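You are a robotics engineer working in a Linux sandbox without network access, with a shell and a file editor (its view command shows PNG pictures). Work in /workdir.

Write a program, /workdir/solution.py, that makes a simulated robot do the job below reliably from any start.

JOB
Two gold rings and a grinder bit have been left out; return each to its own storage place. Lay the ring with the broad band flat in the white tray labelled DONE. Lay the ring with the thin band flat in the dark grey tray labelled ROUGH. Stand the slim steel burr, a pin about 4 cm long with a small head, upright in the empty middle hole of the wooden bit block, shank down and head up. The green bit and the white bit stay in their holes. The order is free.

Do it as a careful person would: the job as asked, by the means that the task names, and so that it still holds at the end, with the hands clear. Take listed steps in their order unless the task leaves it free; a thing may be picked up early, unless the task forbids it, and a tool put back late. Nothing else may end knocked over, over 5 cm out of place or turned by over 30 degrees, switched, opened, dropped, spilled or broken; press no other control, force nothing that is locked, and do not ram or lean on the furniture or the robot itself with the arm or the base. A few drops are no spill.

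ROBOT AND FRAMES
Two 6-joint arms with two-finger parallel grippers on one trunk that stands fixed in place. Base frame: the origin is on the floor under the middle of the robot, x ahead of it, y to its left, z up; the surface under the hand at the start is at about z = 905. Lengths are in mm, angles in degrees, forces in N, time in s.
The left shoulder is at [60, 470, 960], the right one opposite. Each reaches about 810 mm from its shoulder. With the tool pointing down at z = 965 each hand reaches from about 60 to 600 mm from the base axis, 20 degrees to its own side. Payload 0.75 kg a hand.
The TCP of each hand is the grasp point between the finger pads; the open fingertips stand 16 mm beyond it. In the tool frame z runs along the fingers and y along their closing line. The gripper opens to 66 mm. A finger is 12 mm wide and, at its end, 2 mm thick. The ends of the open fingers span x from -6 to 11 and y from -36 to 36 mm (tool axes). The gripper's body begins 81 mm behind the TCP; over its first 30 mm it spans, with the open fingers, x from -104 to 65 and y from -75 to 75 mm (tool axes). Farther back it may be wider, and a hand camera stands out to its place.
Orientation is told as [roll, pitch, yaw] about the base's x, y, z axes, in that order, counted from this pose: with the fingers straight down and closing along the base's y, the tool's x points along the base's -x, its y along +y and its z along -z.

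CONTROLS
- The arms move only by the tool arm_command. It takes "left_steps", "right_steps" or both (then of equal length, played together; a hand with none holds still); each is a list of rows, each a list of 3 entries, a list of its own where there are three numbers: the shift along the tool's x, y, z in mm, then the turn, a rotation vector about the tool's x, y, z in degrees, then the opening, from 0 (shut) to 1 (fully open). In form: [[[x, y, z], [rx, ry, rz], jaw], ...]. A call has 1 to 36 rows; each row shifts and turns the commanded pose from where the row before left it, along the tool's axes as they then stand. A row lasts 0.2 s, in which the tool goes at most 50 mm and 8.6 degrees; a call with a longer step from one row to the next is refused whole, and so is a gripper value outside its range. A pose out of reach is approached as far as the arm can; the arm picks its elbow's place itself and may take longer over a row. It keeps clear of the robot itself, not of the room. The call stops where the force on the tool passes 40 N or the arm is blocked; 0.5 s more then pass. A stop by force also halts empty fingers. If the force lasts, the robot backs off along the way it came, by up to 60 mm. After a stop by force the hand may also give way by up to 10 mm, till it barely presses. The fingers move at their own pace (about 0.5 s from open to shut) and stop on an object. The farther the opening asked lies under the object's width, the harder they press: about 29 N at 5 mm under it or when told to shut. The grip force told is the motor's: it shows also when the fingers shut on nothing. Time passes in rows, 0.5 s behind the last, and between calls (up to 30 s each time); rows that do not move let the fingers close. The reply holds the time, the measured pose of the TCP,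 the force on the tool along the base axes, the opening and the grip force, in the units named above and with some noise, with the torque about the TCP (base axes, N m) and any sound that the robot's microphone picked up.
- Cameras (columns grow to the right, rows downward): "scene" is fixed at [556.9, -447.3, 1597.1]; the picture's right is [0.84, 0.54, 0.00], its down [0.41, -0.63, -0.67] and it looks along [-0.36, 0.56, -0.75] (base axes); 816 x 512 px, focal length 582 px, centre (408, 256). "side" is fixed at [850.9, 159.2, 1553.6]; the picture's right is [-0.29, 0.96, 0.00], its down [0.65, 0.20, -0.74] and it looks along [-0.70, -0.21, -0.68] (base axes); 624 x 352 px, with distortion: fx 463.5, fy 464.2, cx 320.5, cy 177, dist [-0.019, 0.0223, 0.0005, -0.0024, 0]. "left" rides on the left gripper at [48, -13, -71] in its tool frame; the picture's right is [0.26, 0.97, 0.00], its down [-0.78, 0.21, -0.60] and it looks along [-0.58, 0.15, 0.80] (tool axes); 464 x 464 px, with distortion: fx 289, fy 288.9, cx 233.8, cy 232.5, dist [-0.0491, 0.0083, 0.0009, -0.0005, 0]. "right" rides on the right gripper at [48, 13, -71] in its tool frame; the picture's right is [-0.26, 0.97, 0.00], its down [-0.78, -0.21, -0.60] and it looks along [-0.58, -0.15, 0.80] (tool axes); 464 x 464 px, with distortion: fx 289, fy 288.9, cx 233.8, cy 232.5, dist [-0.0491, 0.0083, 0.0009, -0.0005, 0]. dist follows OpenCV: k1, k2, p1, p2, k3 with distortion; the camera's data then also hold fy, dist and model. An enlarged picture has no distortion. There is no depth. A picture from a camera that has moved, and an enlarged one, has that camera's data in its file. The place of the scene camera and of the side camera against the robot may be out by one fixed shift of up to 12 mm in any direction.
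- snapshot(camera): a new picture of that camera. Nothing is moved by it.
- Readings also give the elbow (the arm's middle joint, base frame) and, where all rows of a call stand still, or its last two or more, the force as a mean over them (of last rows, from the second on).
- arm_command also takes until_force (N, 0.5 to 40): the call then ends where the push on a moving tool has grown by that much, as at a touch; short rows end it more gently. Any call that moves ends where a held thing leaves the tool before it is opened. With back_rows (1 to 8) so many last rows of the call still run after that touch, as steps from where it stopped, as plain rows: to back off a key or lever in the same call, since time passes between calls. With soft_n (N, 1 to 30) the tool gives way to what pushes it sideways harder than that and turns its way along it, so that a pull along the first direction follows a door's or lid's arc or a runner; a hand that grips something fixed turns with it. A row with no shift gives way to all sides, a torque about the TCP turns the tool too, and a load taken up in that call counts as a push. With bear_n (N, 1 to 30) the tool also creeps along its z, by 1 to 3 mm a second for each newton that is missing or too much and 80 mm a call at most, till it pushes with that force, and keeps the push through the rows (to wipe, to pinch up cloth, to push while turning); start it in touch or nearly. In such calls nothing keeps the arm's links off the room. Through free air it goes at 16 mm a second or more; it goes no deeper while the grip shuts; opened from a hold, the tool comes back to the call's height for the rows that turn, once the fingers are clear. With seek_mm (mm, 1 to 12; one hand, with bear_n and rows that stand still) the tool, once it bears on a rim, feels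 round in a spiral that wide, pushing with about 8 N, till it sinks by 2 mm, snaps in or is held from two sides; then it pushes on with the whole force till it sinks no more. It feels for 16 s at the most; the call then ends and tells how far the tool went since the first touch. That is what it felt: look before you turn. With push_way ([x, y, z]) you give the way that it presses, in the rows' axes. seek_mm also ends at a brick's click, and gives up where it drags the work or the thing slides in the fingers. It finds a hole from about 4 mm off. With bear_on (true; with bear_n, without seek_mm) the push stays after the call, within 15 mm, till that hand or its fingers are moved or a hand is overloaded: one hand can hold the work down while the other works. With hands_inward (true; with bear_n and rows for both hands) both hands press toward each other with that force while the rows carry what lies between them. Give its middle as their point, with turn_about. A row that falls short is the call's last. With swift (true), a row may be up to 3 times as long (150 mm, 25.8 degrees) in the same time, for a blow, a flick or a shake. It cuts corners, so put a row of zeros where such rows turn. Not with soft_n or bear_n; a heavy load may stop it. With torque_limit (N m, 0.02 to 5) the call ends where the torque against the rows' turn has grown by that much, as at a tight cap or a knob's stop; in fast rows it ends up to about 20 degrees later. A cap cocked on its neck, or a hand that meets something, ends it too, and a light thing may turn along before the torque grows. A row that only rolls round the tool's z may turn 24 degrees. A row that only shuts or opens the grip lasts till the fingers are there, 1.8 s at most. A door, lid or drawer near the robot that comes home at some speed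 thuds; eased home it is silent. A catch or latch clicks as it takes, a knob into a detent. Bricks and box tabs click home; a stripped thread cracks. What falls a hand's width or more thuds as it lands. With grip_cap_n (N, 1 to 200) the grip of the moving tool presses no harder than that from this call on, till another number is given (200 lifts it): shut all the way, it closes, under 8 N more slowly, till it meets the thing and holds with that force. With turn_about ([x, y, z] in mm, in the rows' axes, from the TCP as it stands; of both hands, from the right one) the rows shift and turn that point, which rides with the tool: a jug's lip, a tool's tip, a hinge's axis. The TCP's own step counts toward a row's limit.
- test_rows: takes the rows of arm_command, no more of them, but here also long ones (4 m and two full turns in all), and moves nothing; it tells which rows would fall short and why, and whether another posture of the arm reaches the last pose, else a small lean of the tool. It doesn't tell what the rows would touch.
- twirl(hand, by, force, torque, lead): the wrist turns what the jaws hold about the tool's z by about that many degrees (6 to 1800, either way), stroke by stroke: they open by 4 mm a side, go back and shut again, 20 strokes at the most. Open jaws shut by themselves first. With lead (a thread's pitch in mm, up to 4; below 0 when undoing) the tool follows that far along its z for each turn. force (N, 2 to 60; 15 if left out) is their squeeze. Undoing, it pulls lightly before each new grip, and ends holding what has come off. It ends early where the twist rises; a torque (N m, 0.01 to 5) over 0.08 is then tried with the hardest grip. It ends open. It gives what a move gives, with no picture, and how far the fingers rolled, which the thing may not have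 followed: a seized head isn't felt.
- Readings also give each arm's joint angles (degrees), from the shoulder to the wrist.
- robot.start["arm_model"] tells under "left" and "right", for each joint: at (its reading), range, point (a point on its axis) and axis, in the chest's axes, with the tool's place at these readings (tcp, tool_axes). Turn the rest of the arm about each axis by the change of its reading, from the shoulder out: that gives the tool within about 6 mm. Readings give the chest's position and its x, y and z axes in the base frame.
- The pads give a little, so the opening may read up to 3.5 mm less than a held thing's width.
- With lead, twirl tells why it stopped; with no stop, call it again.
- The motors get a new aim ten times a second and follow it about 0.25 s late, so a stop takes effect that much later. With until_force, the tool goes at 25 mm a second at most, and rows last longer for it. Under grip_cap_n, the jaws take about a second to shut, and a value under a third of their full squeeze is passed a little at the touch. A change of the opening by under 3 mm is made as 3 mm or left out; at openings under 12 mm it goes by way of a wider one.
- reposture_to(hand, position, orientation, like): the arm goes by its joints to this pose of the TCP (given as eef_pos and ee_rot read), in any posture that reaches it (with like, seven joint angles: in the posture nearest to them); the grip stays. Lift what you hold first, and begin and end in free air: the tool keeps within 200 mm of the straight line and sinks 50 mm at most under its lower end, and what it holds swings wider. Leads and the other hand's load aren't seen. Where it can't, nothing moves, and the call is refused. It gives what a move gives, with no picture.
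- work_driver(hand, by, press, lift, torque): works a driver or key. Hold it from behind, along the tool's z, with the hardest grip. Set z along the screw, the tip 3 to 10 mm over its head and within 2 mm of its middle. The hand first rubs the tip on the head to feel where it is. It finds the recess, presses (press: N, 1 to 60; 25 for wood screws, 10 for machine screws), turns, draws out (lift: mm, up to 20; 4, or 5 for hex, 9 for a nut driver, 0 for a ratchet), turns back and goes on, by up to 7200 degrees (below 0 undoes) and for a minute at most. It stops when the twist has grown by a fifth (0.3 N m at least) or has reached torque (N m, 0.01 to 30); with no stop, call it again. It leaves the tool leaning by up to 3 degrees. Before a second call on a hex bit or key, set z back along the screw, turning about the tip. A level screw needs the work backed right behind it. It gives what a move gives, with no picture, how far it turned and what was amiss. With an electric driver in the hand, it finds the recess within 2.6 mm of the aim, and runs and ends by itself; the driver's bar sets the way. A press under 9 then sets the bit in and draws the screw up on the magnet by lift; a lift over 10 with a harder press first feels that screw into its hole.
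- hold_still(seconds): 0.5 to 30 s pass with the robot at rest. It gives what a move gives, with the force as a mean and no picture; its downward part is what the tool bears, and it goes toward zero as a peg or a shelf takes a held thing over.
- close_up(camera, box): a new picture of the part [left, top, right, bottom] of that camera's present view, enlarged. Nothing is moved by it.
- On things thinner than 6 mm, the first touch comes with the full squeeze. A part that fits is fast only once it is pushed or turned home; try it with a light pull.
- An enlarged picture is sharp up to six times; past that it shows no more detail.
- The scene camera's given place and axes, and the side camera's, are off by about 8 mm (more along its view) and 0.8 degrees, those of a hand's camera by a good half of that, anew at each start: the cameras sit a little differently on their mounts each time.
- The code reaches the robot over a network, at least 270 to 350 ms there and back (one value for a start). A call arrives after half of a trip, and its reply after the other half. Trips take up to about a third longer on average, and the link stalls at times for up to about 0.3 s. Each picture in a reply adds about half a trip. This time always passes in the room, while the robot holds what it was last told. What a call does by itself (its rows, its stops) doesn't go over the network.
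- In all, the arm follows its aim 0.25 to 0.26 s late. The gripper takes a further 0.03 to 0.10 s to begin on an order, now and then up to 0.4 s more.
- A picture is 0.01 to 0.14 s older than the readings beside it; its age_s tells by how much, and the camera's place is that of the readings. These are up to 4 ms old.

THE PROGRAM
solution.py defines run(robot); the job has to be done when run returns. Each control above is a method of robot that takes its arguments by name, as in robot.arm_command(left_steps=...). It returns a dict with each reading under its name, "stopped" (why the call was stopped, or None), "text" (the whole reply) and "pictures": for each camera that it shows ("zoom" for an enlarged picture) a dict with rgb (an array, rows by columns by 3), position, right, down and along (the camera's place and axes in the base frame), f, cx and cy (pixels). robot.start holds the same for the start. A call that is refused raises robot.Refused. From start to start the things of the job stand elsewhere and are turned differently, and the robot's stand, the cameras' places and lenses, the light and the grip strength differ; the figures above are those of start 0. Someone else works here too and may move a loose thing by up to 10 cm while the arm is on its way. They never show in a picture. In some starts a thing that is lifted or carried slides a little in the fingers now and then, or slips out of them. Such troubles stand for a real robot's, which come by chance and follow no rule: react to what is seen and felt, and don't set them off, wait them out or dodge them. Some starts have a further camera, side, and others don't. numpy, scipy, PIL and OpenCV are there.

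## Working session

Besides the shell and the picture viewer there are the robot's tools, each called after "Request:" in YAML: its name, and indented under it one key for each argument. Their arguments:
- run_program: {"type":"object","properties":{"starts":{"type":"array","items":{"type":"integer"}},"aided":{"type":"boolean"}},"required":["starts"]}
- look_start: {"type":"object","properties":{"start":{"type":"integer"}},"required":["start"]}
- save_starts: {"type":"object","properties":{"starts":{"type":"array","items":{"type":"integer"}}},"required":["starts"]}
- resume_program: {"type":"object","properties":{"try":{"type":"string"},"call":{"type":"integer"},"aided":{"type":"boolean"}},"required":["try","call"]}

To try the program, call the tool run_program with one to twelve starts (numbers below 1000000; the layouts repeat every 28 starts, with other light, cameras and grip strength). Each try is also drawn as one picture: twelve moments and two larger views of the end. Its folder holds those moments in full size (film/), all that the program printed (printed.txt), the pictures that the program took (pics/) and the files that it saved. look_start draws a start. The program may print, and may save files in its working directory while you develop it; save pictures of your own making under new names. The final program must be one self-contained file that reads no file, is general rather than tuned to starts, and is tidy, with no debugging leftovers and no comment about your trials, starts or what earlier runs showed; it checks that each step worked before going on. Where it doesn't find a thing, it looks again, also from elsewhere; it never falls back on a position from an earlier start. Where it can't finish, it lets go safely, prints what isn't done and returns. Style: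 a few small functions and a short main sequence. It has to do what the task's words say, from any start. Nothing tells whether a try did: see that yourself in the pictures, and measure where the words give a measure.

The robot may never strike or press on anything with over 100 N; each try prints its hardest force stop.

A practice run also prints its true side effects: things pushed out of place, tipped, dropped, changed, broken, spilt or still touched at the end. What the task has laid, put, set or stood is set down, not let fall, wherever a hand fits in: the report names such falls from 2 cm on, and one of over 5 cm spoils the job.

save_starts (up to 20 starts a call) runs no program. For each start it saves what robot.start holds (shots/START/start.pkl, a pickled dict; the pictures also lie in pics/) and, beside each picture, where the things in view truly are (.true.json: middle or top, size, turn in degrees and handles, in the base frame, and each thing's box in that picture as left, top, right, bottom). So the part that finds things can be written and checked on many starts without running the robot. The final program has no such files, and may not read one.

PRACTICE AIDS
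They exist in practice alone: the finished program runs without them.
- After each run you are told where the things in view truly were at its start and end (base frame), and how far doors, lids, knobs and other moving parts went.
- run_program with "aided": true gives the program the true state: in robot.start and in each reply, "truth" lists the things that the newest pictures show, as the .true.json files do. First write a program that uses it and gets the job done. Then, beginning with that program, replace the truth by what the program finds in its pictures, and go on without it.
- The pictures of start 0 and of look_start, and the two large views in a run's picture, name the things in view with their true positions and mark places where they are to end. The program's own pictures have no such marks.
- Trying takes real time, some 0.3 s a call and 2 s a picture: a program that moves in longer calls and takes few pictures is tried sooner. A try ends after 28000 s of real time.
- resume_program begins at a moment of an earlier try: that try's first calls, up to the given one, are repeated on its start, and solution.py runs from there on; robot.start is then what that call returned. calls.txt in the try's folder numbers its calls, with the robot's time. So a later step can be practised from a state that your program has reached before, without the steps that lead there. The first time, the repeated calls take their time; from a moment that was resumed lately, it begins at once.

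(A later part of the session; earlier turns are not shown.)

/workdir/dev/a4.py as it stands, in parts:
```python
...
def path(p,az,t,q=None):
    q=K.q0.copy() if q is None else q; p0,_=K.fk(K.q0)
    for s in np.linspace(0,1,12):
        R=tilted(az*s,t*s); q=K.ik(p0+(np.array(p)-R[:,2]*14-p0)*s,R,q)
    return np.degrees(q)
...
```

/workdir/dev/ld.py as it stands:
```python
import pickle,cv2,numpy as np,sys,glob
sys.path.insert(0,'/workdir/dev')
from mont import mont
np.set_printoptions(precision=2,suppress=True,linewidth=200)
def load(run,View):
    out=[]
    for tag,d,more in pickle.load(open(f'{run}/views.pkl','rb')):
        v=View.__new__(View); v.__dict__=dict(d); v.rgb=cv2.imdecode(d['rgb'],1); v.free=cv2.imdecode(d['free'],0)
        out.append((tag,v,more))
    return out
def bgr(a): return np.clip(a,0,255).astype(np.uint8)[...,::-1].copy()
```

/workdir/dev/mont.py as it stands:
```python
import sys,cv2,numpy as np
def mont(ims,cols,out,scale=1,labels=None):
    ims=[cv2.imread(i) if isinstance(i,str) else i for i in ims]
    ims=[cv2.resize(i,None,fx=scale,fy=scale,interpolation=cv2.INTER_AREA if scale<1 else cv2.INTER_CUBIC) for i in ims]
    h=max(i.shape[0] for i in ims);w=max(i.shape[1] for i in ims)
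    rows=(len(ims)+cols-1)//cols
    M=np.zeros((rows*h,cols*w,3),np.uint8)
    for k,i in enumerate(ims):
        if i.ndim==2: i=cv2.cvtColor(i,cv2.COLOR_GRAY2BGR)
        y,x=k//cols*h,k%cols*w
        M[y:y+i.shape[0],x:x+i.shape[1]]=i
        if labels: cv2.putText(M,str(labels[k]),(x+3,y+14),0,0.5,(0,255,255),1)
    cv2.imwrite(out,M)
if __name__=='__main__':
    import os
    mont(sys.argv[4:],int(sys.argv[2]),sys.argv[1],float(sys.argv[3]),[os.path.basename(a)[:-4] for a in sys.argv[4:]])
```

Request:
run_program:
  starts: [1,8,9,20]
  aided: true

```text
start 1: the program ran to its end; ended at 176 s after 97 calls; force stops 0; side effects: none; picture: runs/016_start1/film.png
truly, at the start (base frame, mm): broad cast ring middle [233.0, 83.0, 908.0], turned -42.0 degrees; white ring tray top [419.0, 315.0, 908.0], turned 101.0 degrees; rough ring middle [271.0, 9.0, 907.0], turned -3.0 degrees; grey ring tray top [440.0, 0.0, 908.0], turned 90.0 degrees; steel burr bit middle [339.0, -100.0, 908.0], turned 90.0 degrees; bit block middle hole top [343.0, -234.0, 915.0], turned -113.0 degrees; green rubber point middle [353.0, -207.0, 936.0], turned -113.0 degrees; white felt bob middle [331.0, -262.0, 935.0], turned -113.0 degrees; wooden bit block middle [343.0, -234.0, 915.0], turned -113.0 degrees; grey ring tray middle [440.0, 0.0, 913.0], turned 90.0 degrees; wooden ring stick middle [518.0, 60.0, 916.0], turned 94.0 degrees; white ring tray middle [419.0, 315.0, 913.0], turned 101.0 degrees; blow gun trigger middle [522.0, -213.0, 914.0], turned to -0.0 degrees (shut 0.0, open 14.0); blue blow gun middle [546.0, -185.0, 914.0], turned 90.0 degrees; red rouge bar middle [600.0, -10.0, 916.0], turned 100.0 degrees; yellow polishing cloth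 middle [602.0, 202.0, 906.0], its own corners [[690.0, 118.0, 906.0], [686.0, 285.0, 907.0], [519.0, 283.0, 908.0], [522.0, 117.0, 906.0]], 100% lying open
truly, at the end (base frame, mm): broad cast ring middle [421.0, 314.0, 912.0], turned -25.0 degrees; white ring tray top [419.0, 315.0, 908.0], turned 101.0 degrees; rough ring middle [439.0, -3.0, 911.0], turned 18.0 degrees; grey ring tray top [436.0, -3.0, 908.0], turned 90.0 degrees; steel burr bit middle [339.0, -100.0, 908.0], turned 90.0 degrees; bit block middle hole top [343.0, -234.0, 915.0], turned -113.0 degrees; grey ring tray middle [436.0, -3.0, 913.0], turned 90.0 degrees; wooden ring stick middle [518.0, 60.0, 916.0], turned 94.0 degrees; red rouge bar middle [600.0, -10.0, 916.0], turned 100.0 degrees; white felt bob middle [331.0, -262.0, 935.0], turned -113.0 degrees; green rubber point middle [353.0, -207.0, 936.0], turned -113.0 degrees; blow gun trigger middle [522.0, -213.0, 914.0], turned to -0.0 degrees (shut 0.0, open 14.0); steel ring peg middle [650.0, -100.0, 947.0], turned 90.0 degrees; blue blow gun middle [546.0, -185.0, 914.0], turned 90.0 degrees; wooden bit block middle [343.0, -234.0, 915.0], turned -113.0 degrees; yellow polishing cloth middle [602.0, 202.0, 906.0], its own corners [[690.0, 118.0, 906.0], [686.0, 285.0, 907.0], [519.0, 283.0, 908.0], [522.0, 117.0, 906.0]], 100% lying open
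truly, parts that move: blow gun trigger turns from 0 (shut) to 14 (open) degrees: -0 at the start, -0 to -0 on the way, -0 at the end; bench scale tare button slides from 0 (shut) to 2 (open) mm: -0 at the start, -0 to -0 on the way, -0 at the end; red air cock turns from 0 (shut) to 90 (open) degrees: 90 at the start, 90 to 90 on the way, 90 at the end; press ram slides from 0 (shut) to 42 (open) mm: 0 at the start, 0 to 0 on the way, 0 at the end
Trying again: the thin ring was not gripped
Trying again: the left arm does not reach [441.  -1. 975.]
Trying again: the left arm does not reach [441.  -1. 975.]
Trying again: the left arm does not reach [441.  -1. 975.]
Trying again: the left arm does not reach [441.  -1. 975.]
Trying again: the left arm does not reach [441.  -1. 975.]
Not done: the thin ring is not in the grey tray.
Trying again: the left arm does not reach [441.  -1. 975.]
Trying again: the left arm does not reach [441.  -1. 975.]
Trying again: the left arm does not reach [441.  -1. 975.]
Trying again: the left arm does not reach [441.  -1. 975.]
Trying again: the left arm does not reach [441.  -1. 975.]
Trying again: the left arm does not reach [441.  -1. 975.]
Trying again: the left arm does not reach [441.  -1. 975.]
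Not done: the burr does not stand in the block.
py", line 591, in travel
    hand.move(lifted(hand.pose, height), 10.0)
    ~~~~~~~~~^^^^^^^^^^^^^^^^^^^^^^^^^^^^^^^^^
  File "solution.py", line 275, in move
    raise Trouble(f"the {self.name} arm does not reach {goal[:3].round()}")
<run_path>.Trouble: the left arm does not reach [441.  -1. 975.]

start 8: the program ran to its end; ended at 201 s after 109 calls; force stops 0; side effects: none; picture: runs/016_start8/film.png
truly, at the start (base frame, mm): broad cast ring middle [254.0, 128.0, 908.0], turned 66.0 degrees; white ring tray top [412.0, 274.0, 908.0], turned 86.0 degrees; rough ring middle [299.0, 10.0, 907.0], turned 64.0 degrees; grey ring tray top [411.0, -31.0, 908.0], turned -90.0 degrees; steel burr bit middle [339.0, -150.0, 908.0], turned 90.0 degrees; bit block middle hole top [435.0, -250.0, 915.0], turned -5.0 degrees; grey ring tray middle [411.0, -31.0, 913.0], turned -90.0 degrees; green rubber point middle [406.0, -249.0, 936.0], turned -5.0 degrees; white ring tray middle [412.0, 274.0, 913.0], turned 86.0 degrees; wooden bit block middle [435.0, -250.0, 915.0], turned -5.0 degrees; white felt bob middle [465.0, -252.0, 935.0], turned -5.0 degrees; wooden ring stick middle [518.0, 10.0, 916.0], turned 94.0 degrees; blow gun trigger middle [522.0, -263.0, 914.0], turned to -0.0 degrees (shut 0.0, open 14.0); blue blow gun middle [546.0, -235.0, 914.0], turned 90.0 degrees; red rouge bar middle [600.0, -60.0, 916.0], turned 100.0 degrees; yellow polishing cloth middle [602.0, 152.0, 906.0], its own corners [[690.0, 68.0, 906.0], [686.0, 235.0, 907.0], [519.0, 233.0, 908.0], [522.0, 67.0, 906.0]], 100% lying open
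truly, at the end (base frame, mm): broad cast ring middle [409.0, 273.0, 912.0], turned 106.0 degrees; white ring tray top [410.0, 271.0, 908.0], turned 86.0 degrees; rough ring middle [407.0, -26.0, 911.0], turned 52.0 degrees; grey ring tray top [410.0, -32.0, 908.0], turned -90.0 degrees; steel burr bit middle [339.0, -150.0, 908.0], turned 90.0 degrees; bit block middle hole top [435.0, -250.0, 915.0], turned -5.0 degrees; grey ring tray middle [410.0, -32.0, 913.0], turned -90.0 degrees; wooden ring stick middle [518.0, 10.0, 916.0], turned 94.0 degrees; red rouge bar middle [600.0, -60.0, 916.0], turned 100.0 degrees; green rubber point middle [406.0, -249.0, 936.0], turned -5.0 degrees; wooden bit block middle [435.0, -250.0, 915.0], turned -5.0 degrees; white felt bob middle [465.0, -252.0, 935.0], turned -5.0 degrees; white ring tray middle [410.0, 271.0, 913.0], turned 86.0 degrees; blow gun trigger middle [522.0, -263.0, 914.0], turned to -0.0 degrees (shut 0.0, open 14.0); yellow polishing cloth middle [602.0, 152.0, 906.0], its own corners [[690.0, 68.0, 906.0], [686.0, 235.0, 907.0], [519.0, 233.0, 908.0], [522.0, 67.0, 906.0]], 100% lying open; steel ring peg middle [650.0, -150.0, 947.0], turned 90.0 degrees
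truly, parts that move: blow gun trigger turns from 0 (shut) to 14 (open) degrees: -0 at the start, -0 to -0 on the way, -0 at the end; bench scale tare button slides from 0 (shut) to 2 (open) mm: -0 at the start, -0 to -0 on the way, -0 at the end; press ram slides from 0 (shut) to 42 (open) mm: 0 at the start, 0 to 0 on the way, 0 at the end; red air cock turns from 0 (shut) to 90 (open) degrees: 90 at the start, 90 to 90 on the way, 90 at the end
Trying again: the thin ring was not gripped
Trying again: the right arm does not reach [413. -30. 975.]
Trying again: the right arm does not reach [413. -30. 975.]
Trying again: the right arm does not reach [413. -30. 975.]
Trying again: the right arm does not reach [413. -30. 975.]
Trying again: the right arm does not reach [413. -30. 975.]
Not done: the thin ring is not in the grey tray.
Trying again: the right arm does not reach [413. -30. 975.]
Trying again: the right arm does not reach [413. -30. 975.]
Trying again: the right arm does not reach [413. -30. 975.]
Trying again: the right arm does not reach [413. -30. 975.]
Trying again: the right arm does not reach [413. -30. 975.]
Trying again: the right arm does not reach [413. -30. 975.]
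Trying again: the right arm does not reach [413. -30. 975.]
Not done: the burr does not stand in the block.
y", line 591, in travel
    hand.move(lifted(hand.pose, height), 10.0)
    ~~~~~~~~~^^^^^^^^^^^^^^^^^^^^^^^^^^^^^^^^^
  File "solution.py", line 275, in move
    raise Trouble(f"the {self.name} arm does not reach {goal[:3].round()}")
<run_path>.Trouble: the right arm does not reach [413. -30. 975.]

start 9: the program ran to its end; ended at 602 s after 302 calls; force stops 0; side effects: none; picture: runs/016_start9/film.png
truly, at the start (base frame, mm): broad cast ring middle [271.0, 143.0, 908.0], turned 139.0 degrees; white ring tray top [393.0, 359.0, 908.0], turned -97.0 degrees; rough ring middle [283.0, 11.0, 907.0], turned 174.0 degrees; grey ring tray top [401.0, 149.0, 908.0], turned 148.0 degrees; steel burr bit middle [339.0, -50.0, 908.0], turned 90.0 degrees; bit block middle hole top [414.0, -149.0, 915.0], turned -76.0 degrees; green rubber point middle [406.0, -121.0, 936.0], turned -76.0 degrees; white felt bob middle [421.0, -178.0, 935.0], turned -76.0 degrees; wooden bit block middle [414.0, -149.0, 915.0], turned -76.0 degrees; grey ring tray middle [401.0, 149.0, 913.0], turned 148.0 degrees; white ring tray middle [393.0, 359.0, 913.0], turned -97.0 degrees; blow gun trigger middle [522.0, -163.0, 914.0], turned to -0.0 degrees (shut 0.0, open 14.0); wooden ring stick middle [518.0, 110.0, 916.0], turned 94.0 degrees; blue blow gun middle [546.0, -135.0, 914.0], turned 90.0 degrees; red rouge bar middle [600.0, 40.0, 916.0], turned 100.0 degrees; yellow polishing cloth middle [602.0, 252.0, 906.0], its own corners [[690.0, 168.0, 906.0], [686.0, 335.0, 907.0], [519.0, 333.0, 908.0], [522.0, 167.0, 906.0]], 100% lying open
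truly, at the end (base frame, mm): broad cast ring middle [271.0, 143.0, 908.0], turned 139.0 degrees; white ring tray top [393.0, 359.0, 908.0], turned -97.0 degrees; rough ring middle [283.0, 11.0, 907.0], turned 174.0 degrees; grey ring tray top [401.0, 149.0, 908.0], turned 148.0 degrees; steel burr bit middle [342.0, -71.0, 907.0], turned -138.0 degrees; bit block middle hole top [414.0, -149.0, 915.0], turned -76.0 degrees; white ring tray middle [393.0, 359.0, 913.0], turned -97.0 degrees; white felt bob middle [421.0, -178.0, 935.0], turned -76.0 degrees; grey ring tray middle [401.0, 149.0, 913.0], turned 148.0 degrees; red air cock middle [558.0, -470.0, 967.0], turned to 90.0 degrees (shut 0.0, open 90.0); wooden bit block middle [414.0, -149.0, 915.0], turned -76.0 degrees; green rubber point middle [406.0, -121.0, 936.0], turned -76.0 degrees; bench scale tare button middle [534.0, 575.0, 924.0], slid to -0.0 (shut 0.0, open 2.0); blow gun trigger middle [522.0, -163.0, 914.0], turned to -0.0 degrees (shut 0.0, open 14.0); blue blow gun middle [546.0, -135.0, 914.0], turned 90.0 degrees; cotton polishing mop middle [560.0, -656.0, 1020.0], turned to 0.0 degrees (shut 0.0, open 360.0)
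truly, parts that move: blow gun trigger turns from 0 (shut) to 14 (open) degrees: -0 at the start, -0 to -0 on the way, -0 at the end; bench scale tare button slides from 0 (shut) to 2 (open) mm: -0 at the start, -0 to -0 on the way, -0 at the end; press ram slides from 0 (shut) to 42 (open) mm: 0 at the start, 0 to 0 on the way, 0 at the end; red air cock turns from 0 (shut) to 90 (open) degrees: 90 at the start, 90 to 90 on the way, 90 at the end; cotton polishing mop turns from 0 (shut) to 360 (open) degrees: 0 at the start, 0 to 0 on the way, 0 at the end
Trying again: broad ring not seen
Trying again: broad ring not seen
Trying again: broad ring not seen
Trying again: broad ring not seen
Trying again: broad ring not seen
Trying again: broad ring not seen
Trying again: broad ring not seen
Not done: the broad ring is not in the white tray.
Trying again: thin ring not seen
Trying again: thin ring not seen
Trying again: thin ring not seen
Trying again: thin ring not seen
Trying again: thin ring not seen
Trying again: thin ring not seen
Trying again: thin ring not seen
Not done: the thin ring is not in the grey tray.
Trying again: the block's empty hole is not in sight
Trying again: the block's empty hole is not in sight
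Trying again: the block's empty hole is not in sight
Trying again: the block's empty hole is not in sight
Trying again: the block's empty hole is not in sight
Trying again: the block's empty hole is not in sight
Not done: the burr does not stand in the block.

start 20: the program ran to its end; ended at 358 s after 185 calls; force stops 0; side effects: none; picture: runs/016_start20/film.png
truly, at the start (base frame, mm): broad cast ring middle [313.0, 169.0, 908.0], turned 75.0 degrees; white ring tray top [425.0, 340.0, 908.0], turned -58.0 degrees; rough ring middle [330.0, 21.0, 907.0], turned 22.0 degrees; grey ring tray top [461.0, 84.0, 908.0], turned 0.0 degrees; steel burr bit middle [389.0, -50.0, 908.0], turned 90.0 degrees; bit block middle hole top [408.0, -138.0, 915.0], turned 118.0 degrees; white felt bob middle [394.0, -112.0, 935.0], turned 118.0 degrees; green rubber point middle [423.0, -163.0, 936.0], turned 118.0 degrees; wooden bit block middle [408.0, -138.0, 915.0], turned 118.0 degrees; white ring tray middle [425.0, 340.0, 913.0], turned -58.0 degrees; grey ring tray middle [461.0, 84.0, 913.0], turned 0.0 degrees; wooden ring stick middle [568.0, 110.0, 916.0], turned 94.0 degrees; blow gun trigger middle [572.0, -163.0, 914.0], turned to -0.0 degrees (shut 0.0, open 14.0); blue blow gun middle [596.0, -135.0, 914.0], turned 90.0 degrees; yellow polishing cloth middle [652.0, 252.0, 906.0], its own corners [[740.0, 168.0, 906.0], [736.0, 335.0, 907.0], [569.0, 333.0, 908.0], [572.0, 167.0, 906.0]], 100% lying open; red rouge bar middle [650.0, 40.0, 916.0], turned 100.0 degrees
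truly, at the end (base frame, mm): broad cast ring middle [423.0, 344.0, 912.0], turned 102.0 degrees; white ring tray top [426.0, 342.0, 908.0], turned -58.0 degrees; rough ring middle [462.0, 85.0, 911.0], turned 38.0 degrees; grey ring tray top [458.0, 81.0, 908.0], turned 0.0 degrees; steel burr bit middle [407.0, -138.0, 934.0], turned 43.0 degrees; bit block middle hole top [407.0, -138.0, 915.0], turned 118.0 degrees; white ring tray middle [426.0, 342.0, 913.0], turned -58.0 degrees; green rubber point middle [422.0, -163.0, 936.0], turned 118.0 degrees; wooden bit block middle [407.0, -138.0, 915.0], turned 118.0 degrees; white felt bob middle [393.0, -112.0, 935.0], turned 118.0 degrees; red air cock middle [608.0, -470.0, 967.0], turned to 90.0 degrees (shut 0.0, open 90.0); grey ring tray middle [458.0, 81.0, 913.0], turned 0.0 degrees; vice jaw middle [282.0, -770.0, 975.0], slid to -0.0 (shut 0.0, open 80.0); blow gun trigger middle [572.0, -163.0, 914.0], turned to -0.0 degrees (shut 0.0, open 14.0); vice screw bar middle [207.0, -770.0, 951.0], turned to -0.0 degrees (shut 0.0, open 200.0); blue blow gun middle [596.0, -135.0, 914.0], turned 90.0 degrees
truly, parts that move: blow gun trigger turns from 0 (shut) to 14 (open) degrees: -0 at the start, -0 to -0 on the way, -0 at the end; red air cock turns from 0 (shut) to 90 (open) degrees: 90 at the start, 90 to 90 on the way, 90 at the end; vice jaw slides from 0 (shut) to 80 (open) mm: -0 at the start, -0 to -0 on the way, -0 at the end; vice screw bar turns from 0 (shut) to 200 (open) degrees: -0 at the start, -0 to -0 on the way, -0 at the end; bench scale tare button slides from 0 (shut) to 2 (open) mm: -0 at the start, -0 to -0 on the way, -0 at the end
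```

```bash
cd /workdir; cut -c1-150 runs/016_start20/log.txt; echo ======; head -16 runs/016_start9/log.txt | cut -c1-150; echo =====; sed -n '/JOB the thin/,+14p' runs/016_start1/log.txt | cut -c1-150;  sed -n '/JOB the thin/,+9p' runs/016_start8/log.txt | cut -c1-150
```

```text
mounts [[0.24 0.61 0.24]
 [0.28 0.7  0.25]]
bias [ 0.75  1.55 -5.31  4.51] [86, 90, 0, 83, 0, 36]
mounts [[-8.11 -1.42  4.72]
 [-8.16 -1.43  4.71]]
bias [ 3.25  1.04 -3.4  -3.41] [74, 64, 0, 76, 0, 90]
JOB the broad ring is not in the white tray
 find broad ring [313. 169. 905.] off [0. 0. 0.]
  close broad ring 0.84 [313.64 158.78 905.  ] 0.0
  sight broad ring 0.7 [312.89 162.26 905.  ] 0.0
  sight broad ring 0.82 [311.06 163.39 905.  ] 0.0
  miss [0.1  0.96 0.07] [ 0.    0.   -0.74] 0.0
  opening 19.7
 find white tray [425. 340. 905.] off [0. 0. 0.]
 find broad ring [423. 344. 905.] off [-0.03  3.46  0.  ]
  close broad ring 0.88 [426.75 340.82 905.  ] 0.0
JOB the thin ring is not in the grey tray
 find thin ring [330.  21. 905.] off [0. 0. 0.]
  close thin ring 0.87 [325.13  14.87 905.  ] 0.0
  sight thin ring 0.85 [325.44  15.72 905.  ] 0.0
  sight thin ring 0.83 [325.59  15.92 905.  ] 0.0
  miss [1.71 1.32 0.24] [ 0.    0.   -0.44] 0.0
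  opening 20.2
 find grey tray [461.  84. 905.] off [0. 0. 0.]
 find thin ring [462.  85. 905.] off [0.32 1.13 0.  ]
  close thin ring 0.8 [461.68  76.93 905.  ] 0.0
JOB the burr does not stand in the block
 find burr [389. -50. 905.] off [0. 0. 0.]
  close burr 0.61 [391.66 -55.09 905.  ] 3.3
  reposition [391.66 -55.09 905.     3.27   0.  ] [380. -40. 905. 200.   0.]
  sight burr 0.46 [392.23 -52.61 905.  ] 0.2
  sight burr 0.51 [386.83 -52.03 905.  ] -0.1
  miss [3.86 2.69 0.32] [ 0.    0.   -8.12] -0.2434277907013893
  sight burr 0.52 [391.23 -53.03 905.  ] -2.2
  miss [5.55 0.5  0.04] [ 0.    0.   -2.54] -2.0593404471874237
  sight burr 0.52 [392.95 -52.34 905.  ] 1.2
  miss [2.14 0.41 0.03] [0.   0.   0.58] 3.370537742972374
  sight burr 0.53 [392.16 -52.85 905.  ] 2.0
  miss [1.73 0.53 0.07] [0.  0.  0.7] 0.766338586807251
  opening 1.9
 find burr [378. -39. 905.] off [-2.86  1.74  0.  ]
  close burr 0.59 [383.23 -43.03 905.  ] -157.4
  sight burr 0.44 [382.55 -40.63 905.  ] -157.6
  sight burr 0.5 [382.36 -39.9  905.  ] -157.8
  miss [3.3  0.66 0.6 ] [ 0.    0.   -0.33] -0.2244327887892723
  sight burr 0.48 [381.7  -40.16 905.  ] -158.2
  miss [0.69 0.57 0.55] [ 0.    0.   -0.51] -0.39478088915348053
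  opening 1.9
  end [11.69 -0.08 10.87] 0.64
 find block [ 408. -138.  905.] off [0. 0. 0.]
  heading 27.999999999999993 ahead 43.6525088945288 block 118.0
  hole [ 413.73 -139.73  925.  ] 0.93
  hole [ 413.74 -138.37  925.  ] 0.83
  end [11.76 -0.12 10.92] 0.96
  triang [ 410.43 -140.24  927.53] touch [ 405.82 -135.54  924.92]
  hole [ 415.72 -136.88  924.92] 0.89
  peck 0.3 [ 0.41  0.25 -0.11] ([409.0, -137.0, 944.0], 1)
  hole [ 414.22 -137.16  924.86] 0.9
  peck 0.9 [ 0.6   1.03 -0.08] ([408.0, -137.0, 944.0], 1)
  hole [ 415.2  -136.65  924.82] 0.9
  peck -0.3 [-0.52 -0.29 -4.89] ([408.0, -138.0, 939.0], 2)
  in [ -1.31  -1.25 -10.05] ([408.0, -138.0, 934.0], 2)
([407.0, -138.0, 934.0], 0)
real time 541 cpu 17
======
mounts [[ -0.66   0.05 -10.29]
 [ -0.61   0.04 -10.28]
 [ -0.74   0.09  -9.95]
 [ -0.61   0.04 -10.28]]
bias [ -1.81  -4.83  -3.4  -11.32] [20, 63, 30, 18, 1, 11]
mounts [[-0.83 -4.24  7.22]
 [-0.66 -4.29  6.77]
 [-0.56 -4.33  6.66]
 [-0.91 -4.28  7.11]]
bias [-1.44  2.1   0.76  7.24] [80, 83, 0, 93, 6, 96]
JOB the broad ring is not in the white tray
 find broad ring [271. 143. 905.] off [0. 0. 0.]
  close broad ring 0.32 [273.   129.74 905.  ] 0.0
  sight broad ring 0.26 [267.48 118.26 905.  ] 0.0
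TROUBLE broad ring not seen ([339.0, -50.0, 908.0], 87)
 find broad ring [271. 143. 905.] off [-2.   13.26  0.  ]
=====
JOB the thin ring is not in the grey tray
 find thin ring [271.   9. 905.] off [0. 0. 0.]
  close thin ring 0.92 [268.31  12.54 905.  ] 0.0
  sight thin ring 0.85 [270.24  11.08 905.  ] 0.0
  sight thin ring 0.92 [269.34  12.79 905.  ] 0.0
  miss [0.55 0.96 0.05] [ 0.    0.   -3.53] 0.0
  opening 0.0
TROUBLE the thin ring was not gripped ([339.0, -100.0, 908.0], 87)
 find thin ring [277.  12. 905.] off [ 7.66 -0.79  0.  ]
  close thin ring 0.94 [272.47  19.36 905.  ] 0.0
  sight thin ring 0.94 [274.97  15.93 905.  ] 0.0
  sight thin ring 0.86 [276.79  14.48 905.  ] 0.0
  miss [2.59 0.94 0.07] [0.   0.   0.14] 0.0
  sight thin ring 0.85 [276.64  14.55 905.  ] 0.0
  miss [0.3  0.34 0.03] [0.   0.   0.19] 0.0
JOB the thin ring is not in the grey tray
 find thin ring [299.  10. 905.] off [0. 0. 0.]
  close thin ring 0.95 [303.66  -1.17 905.  ] 0.0
  sight thin ring 0.94 [303.8    1.97 905.  ] 0.0
  sight thin ring 0.88 [301.53   0.22 905.  ] 0.0
  miss [0.98 0.99 0.05] [  0.     0.   -10.33] 0.0
  opening 0.0
TROUBLE the thin ring was not gripped ([339.0, -150.0, 908.0], 87)
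 find thin ring [299.  10. 905.] off [-2.53  9.78  0.  ]
  close thin ring 0.95 [301.31  -4.63 905.  ] 0.0
```

```bash
cd /workdir; sed -n '/JOB the burr/,+22p' runs/016_start9/log.txt | cut -c1-130; cat > /tmp/v.py <<'E'
import sys; sys.path.insert(0,'/workdir/dev')
from ld import *
class View: pass
V=load('runs/016_start9',View); tags=[x[0] for x in V]
idx=[0,2,5,8,9,10]+[i for i,t in enumerate(tags) if t=='close' and V[i][2]['name']=='thin ring'][:1]+[i for i,t in enumerate(tags) if t=='close' and V[i][2]['name']=='block'][:1]+[i for i,t in enumerate(tags) if t=='hole'][:2]
mont([bgr(V[i][1].rgb) for i in idx],5,'out/m1.png',0.7,[f'{i} {tags[i]}' for i in idx])
E
python3 /tmp/v.py
```

```text
JOB the burr does not stand in the block
 find burr [339. -50. 905.] off [0. 0. 0.]
  close burr 0.47 [339.42 -37.26 905.  ] 1.5
  reposition [339.42 -37.26 905.     1.45   0.  ] [340. -60. 905. 140.   0.]
  sight burr 0.54 [339.   -42.56 905.  ] 2.0
  sight burr 0.51 [333.4  -42.06 905.  ] 1.6
  miss [3.13 0.58 0.15] [ 0.    0.   -1.42] -0.4157824069261551
  sight burr 0.53 [333.38 -41.92 905.  ] 1.8
  miss [1.47 0.24 0.29] [ 0.    0.   -0.21] 0.24482665210962296
  opening 1.9
 find burr [339. -65. 905.] off [-0.15 -4.24  0.  ]
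  close burr 0.56 [334.67 -60.55 905.  ] 138.2
  sight burr 0.51 [334.56 -56.64 905.  ] 140.6
  sight burr 0.57 [335.1  -56.34 905.  ] 140.5
  miss [0.48 0.56 0.09] [0.  0.  0.8] -0.14765051007270813
  opening 1.5
  end [11.25 -0.09 10.81] 0.93
 find block [ 414. -149.  905.] off [0. 0. 0.]
  heading 14.0 ahead 42.21886052568806 block -76.0
  hole [ 415.59 -138.09  925.  ] 0.24
TROUBLE the block's empty hole is not in sight ([422.0, -157.0, 990.0], 4)
 find burr [340. -66. 905.] off [ 2.49 -6.98  0.  ]
  close burr 0.51 [336.91 -57.86 905.  ] 135.6
```

View /workdir/out/m1.png

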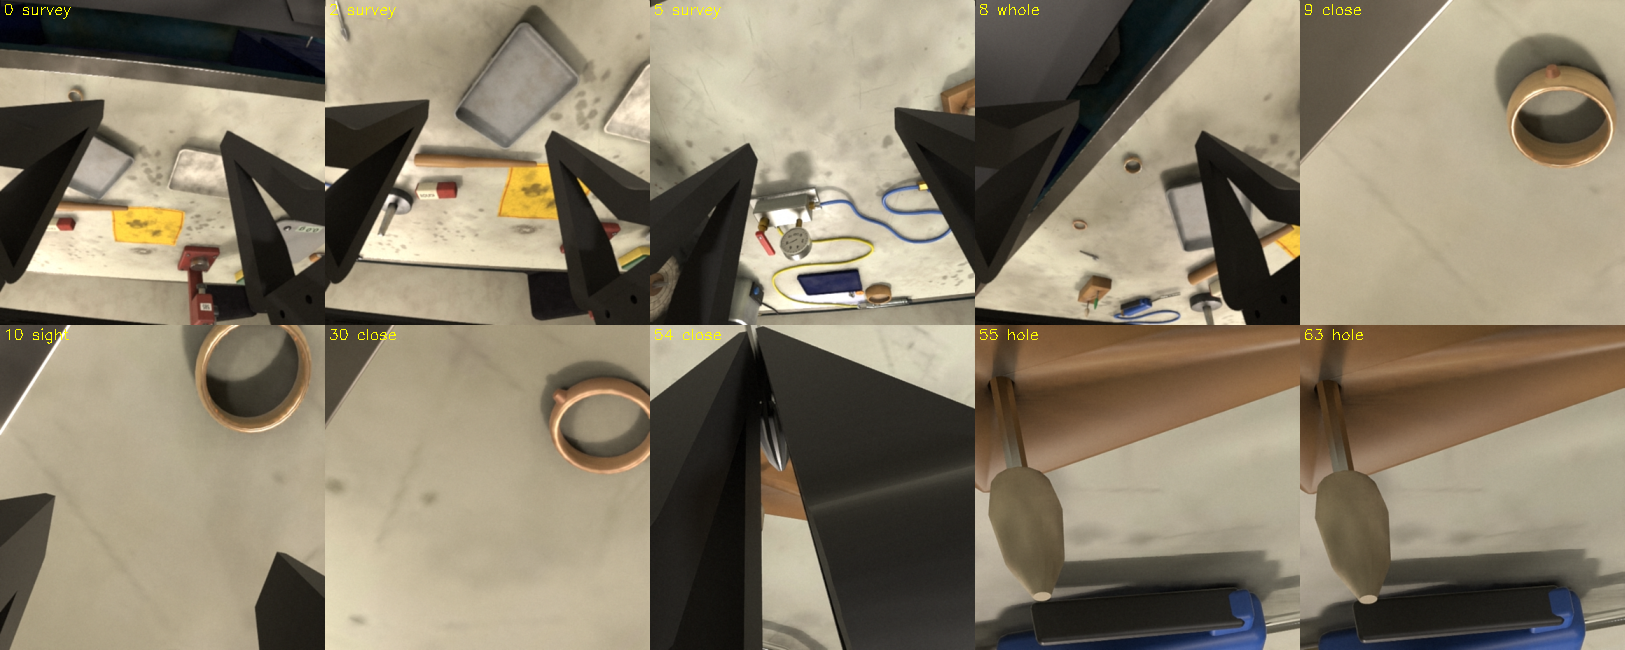

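```bash
cd /workdir; cat > /tmp/v.py <<'E'
import sys; sys.path.insert(0,'/workdir/dev')
from ld import *
class View: pass
ims=[];lab=[]
for s in (1,8,20):
    V=load(f'runs/016_start{s}',View)
    for i,(t,v,m) in enumerate(V):
        if (t=='whole' and 'tray' in m['name']) or t=='stands':
            im=bgr(v.rgb); c,_=cv2.findContours(1-v.free,0,1); cv2.drawContours(im,c,-1,(0,0,255),1); ims.append(im); lab.append(f'{s}:{i} {t} {m.get("name")}')
mont(ims,4,'out/m1.png',0.7,lab)
E
python3 /tmp/v.py
```

```text
(no output)
```

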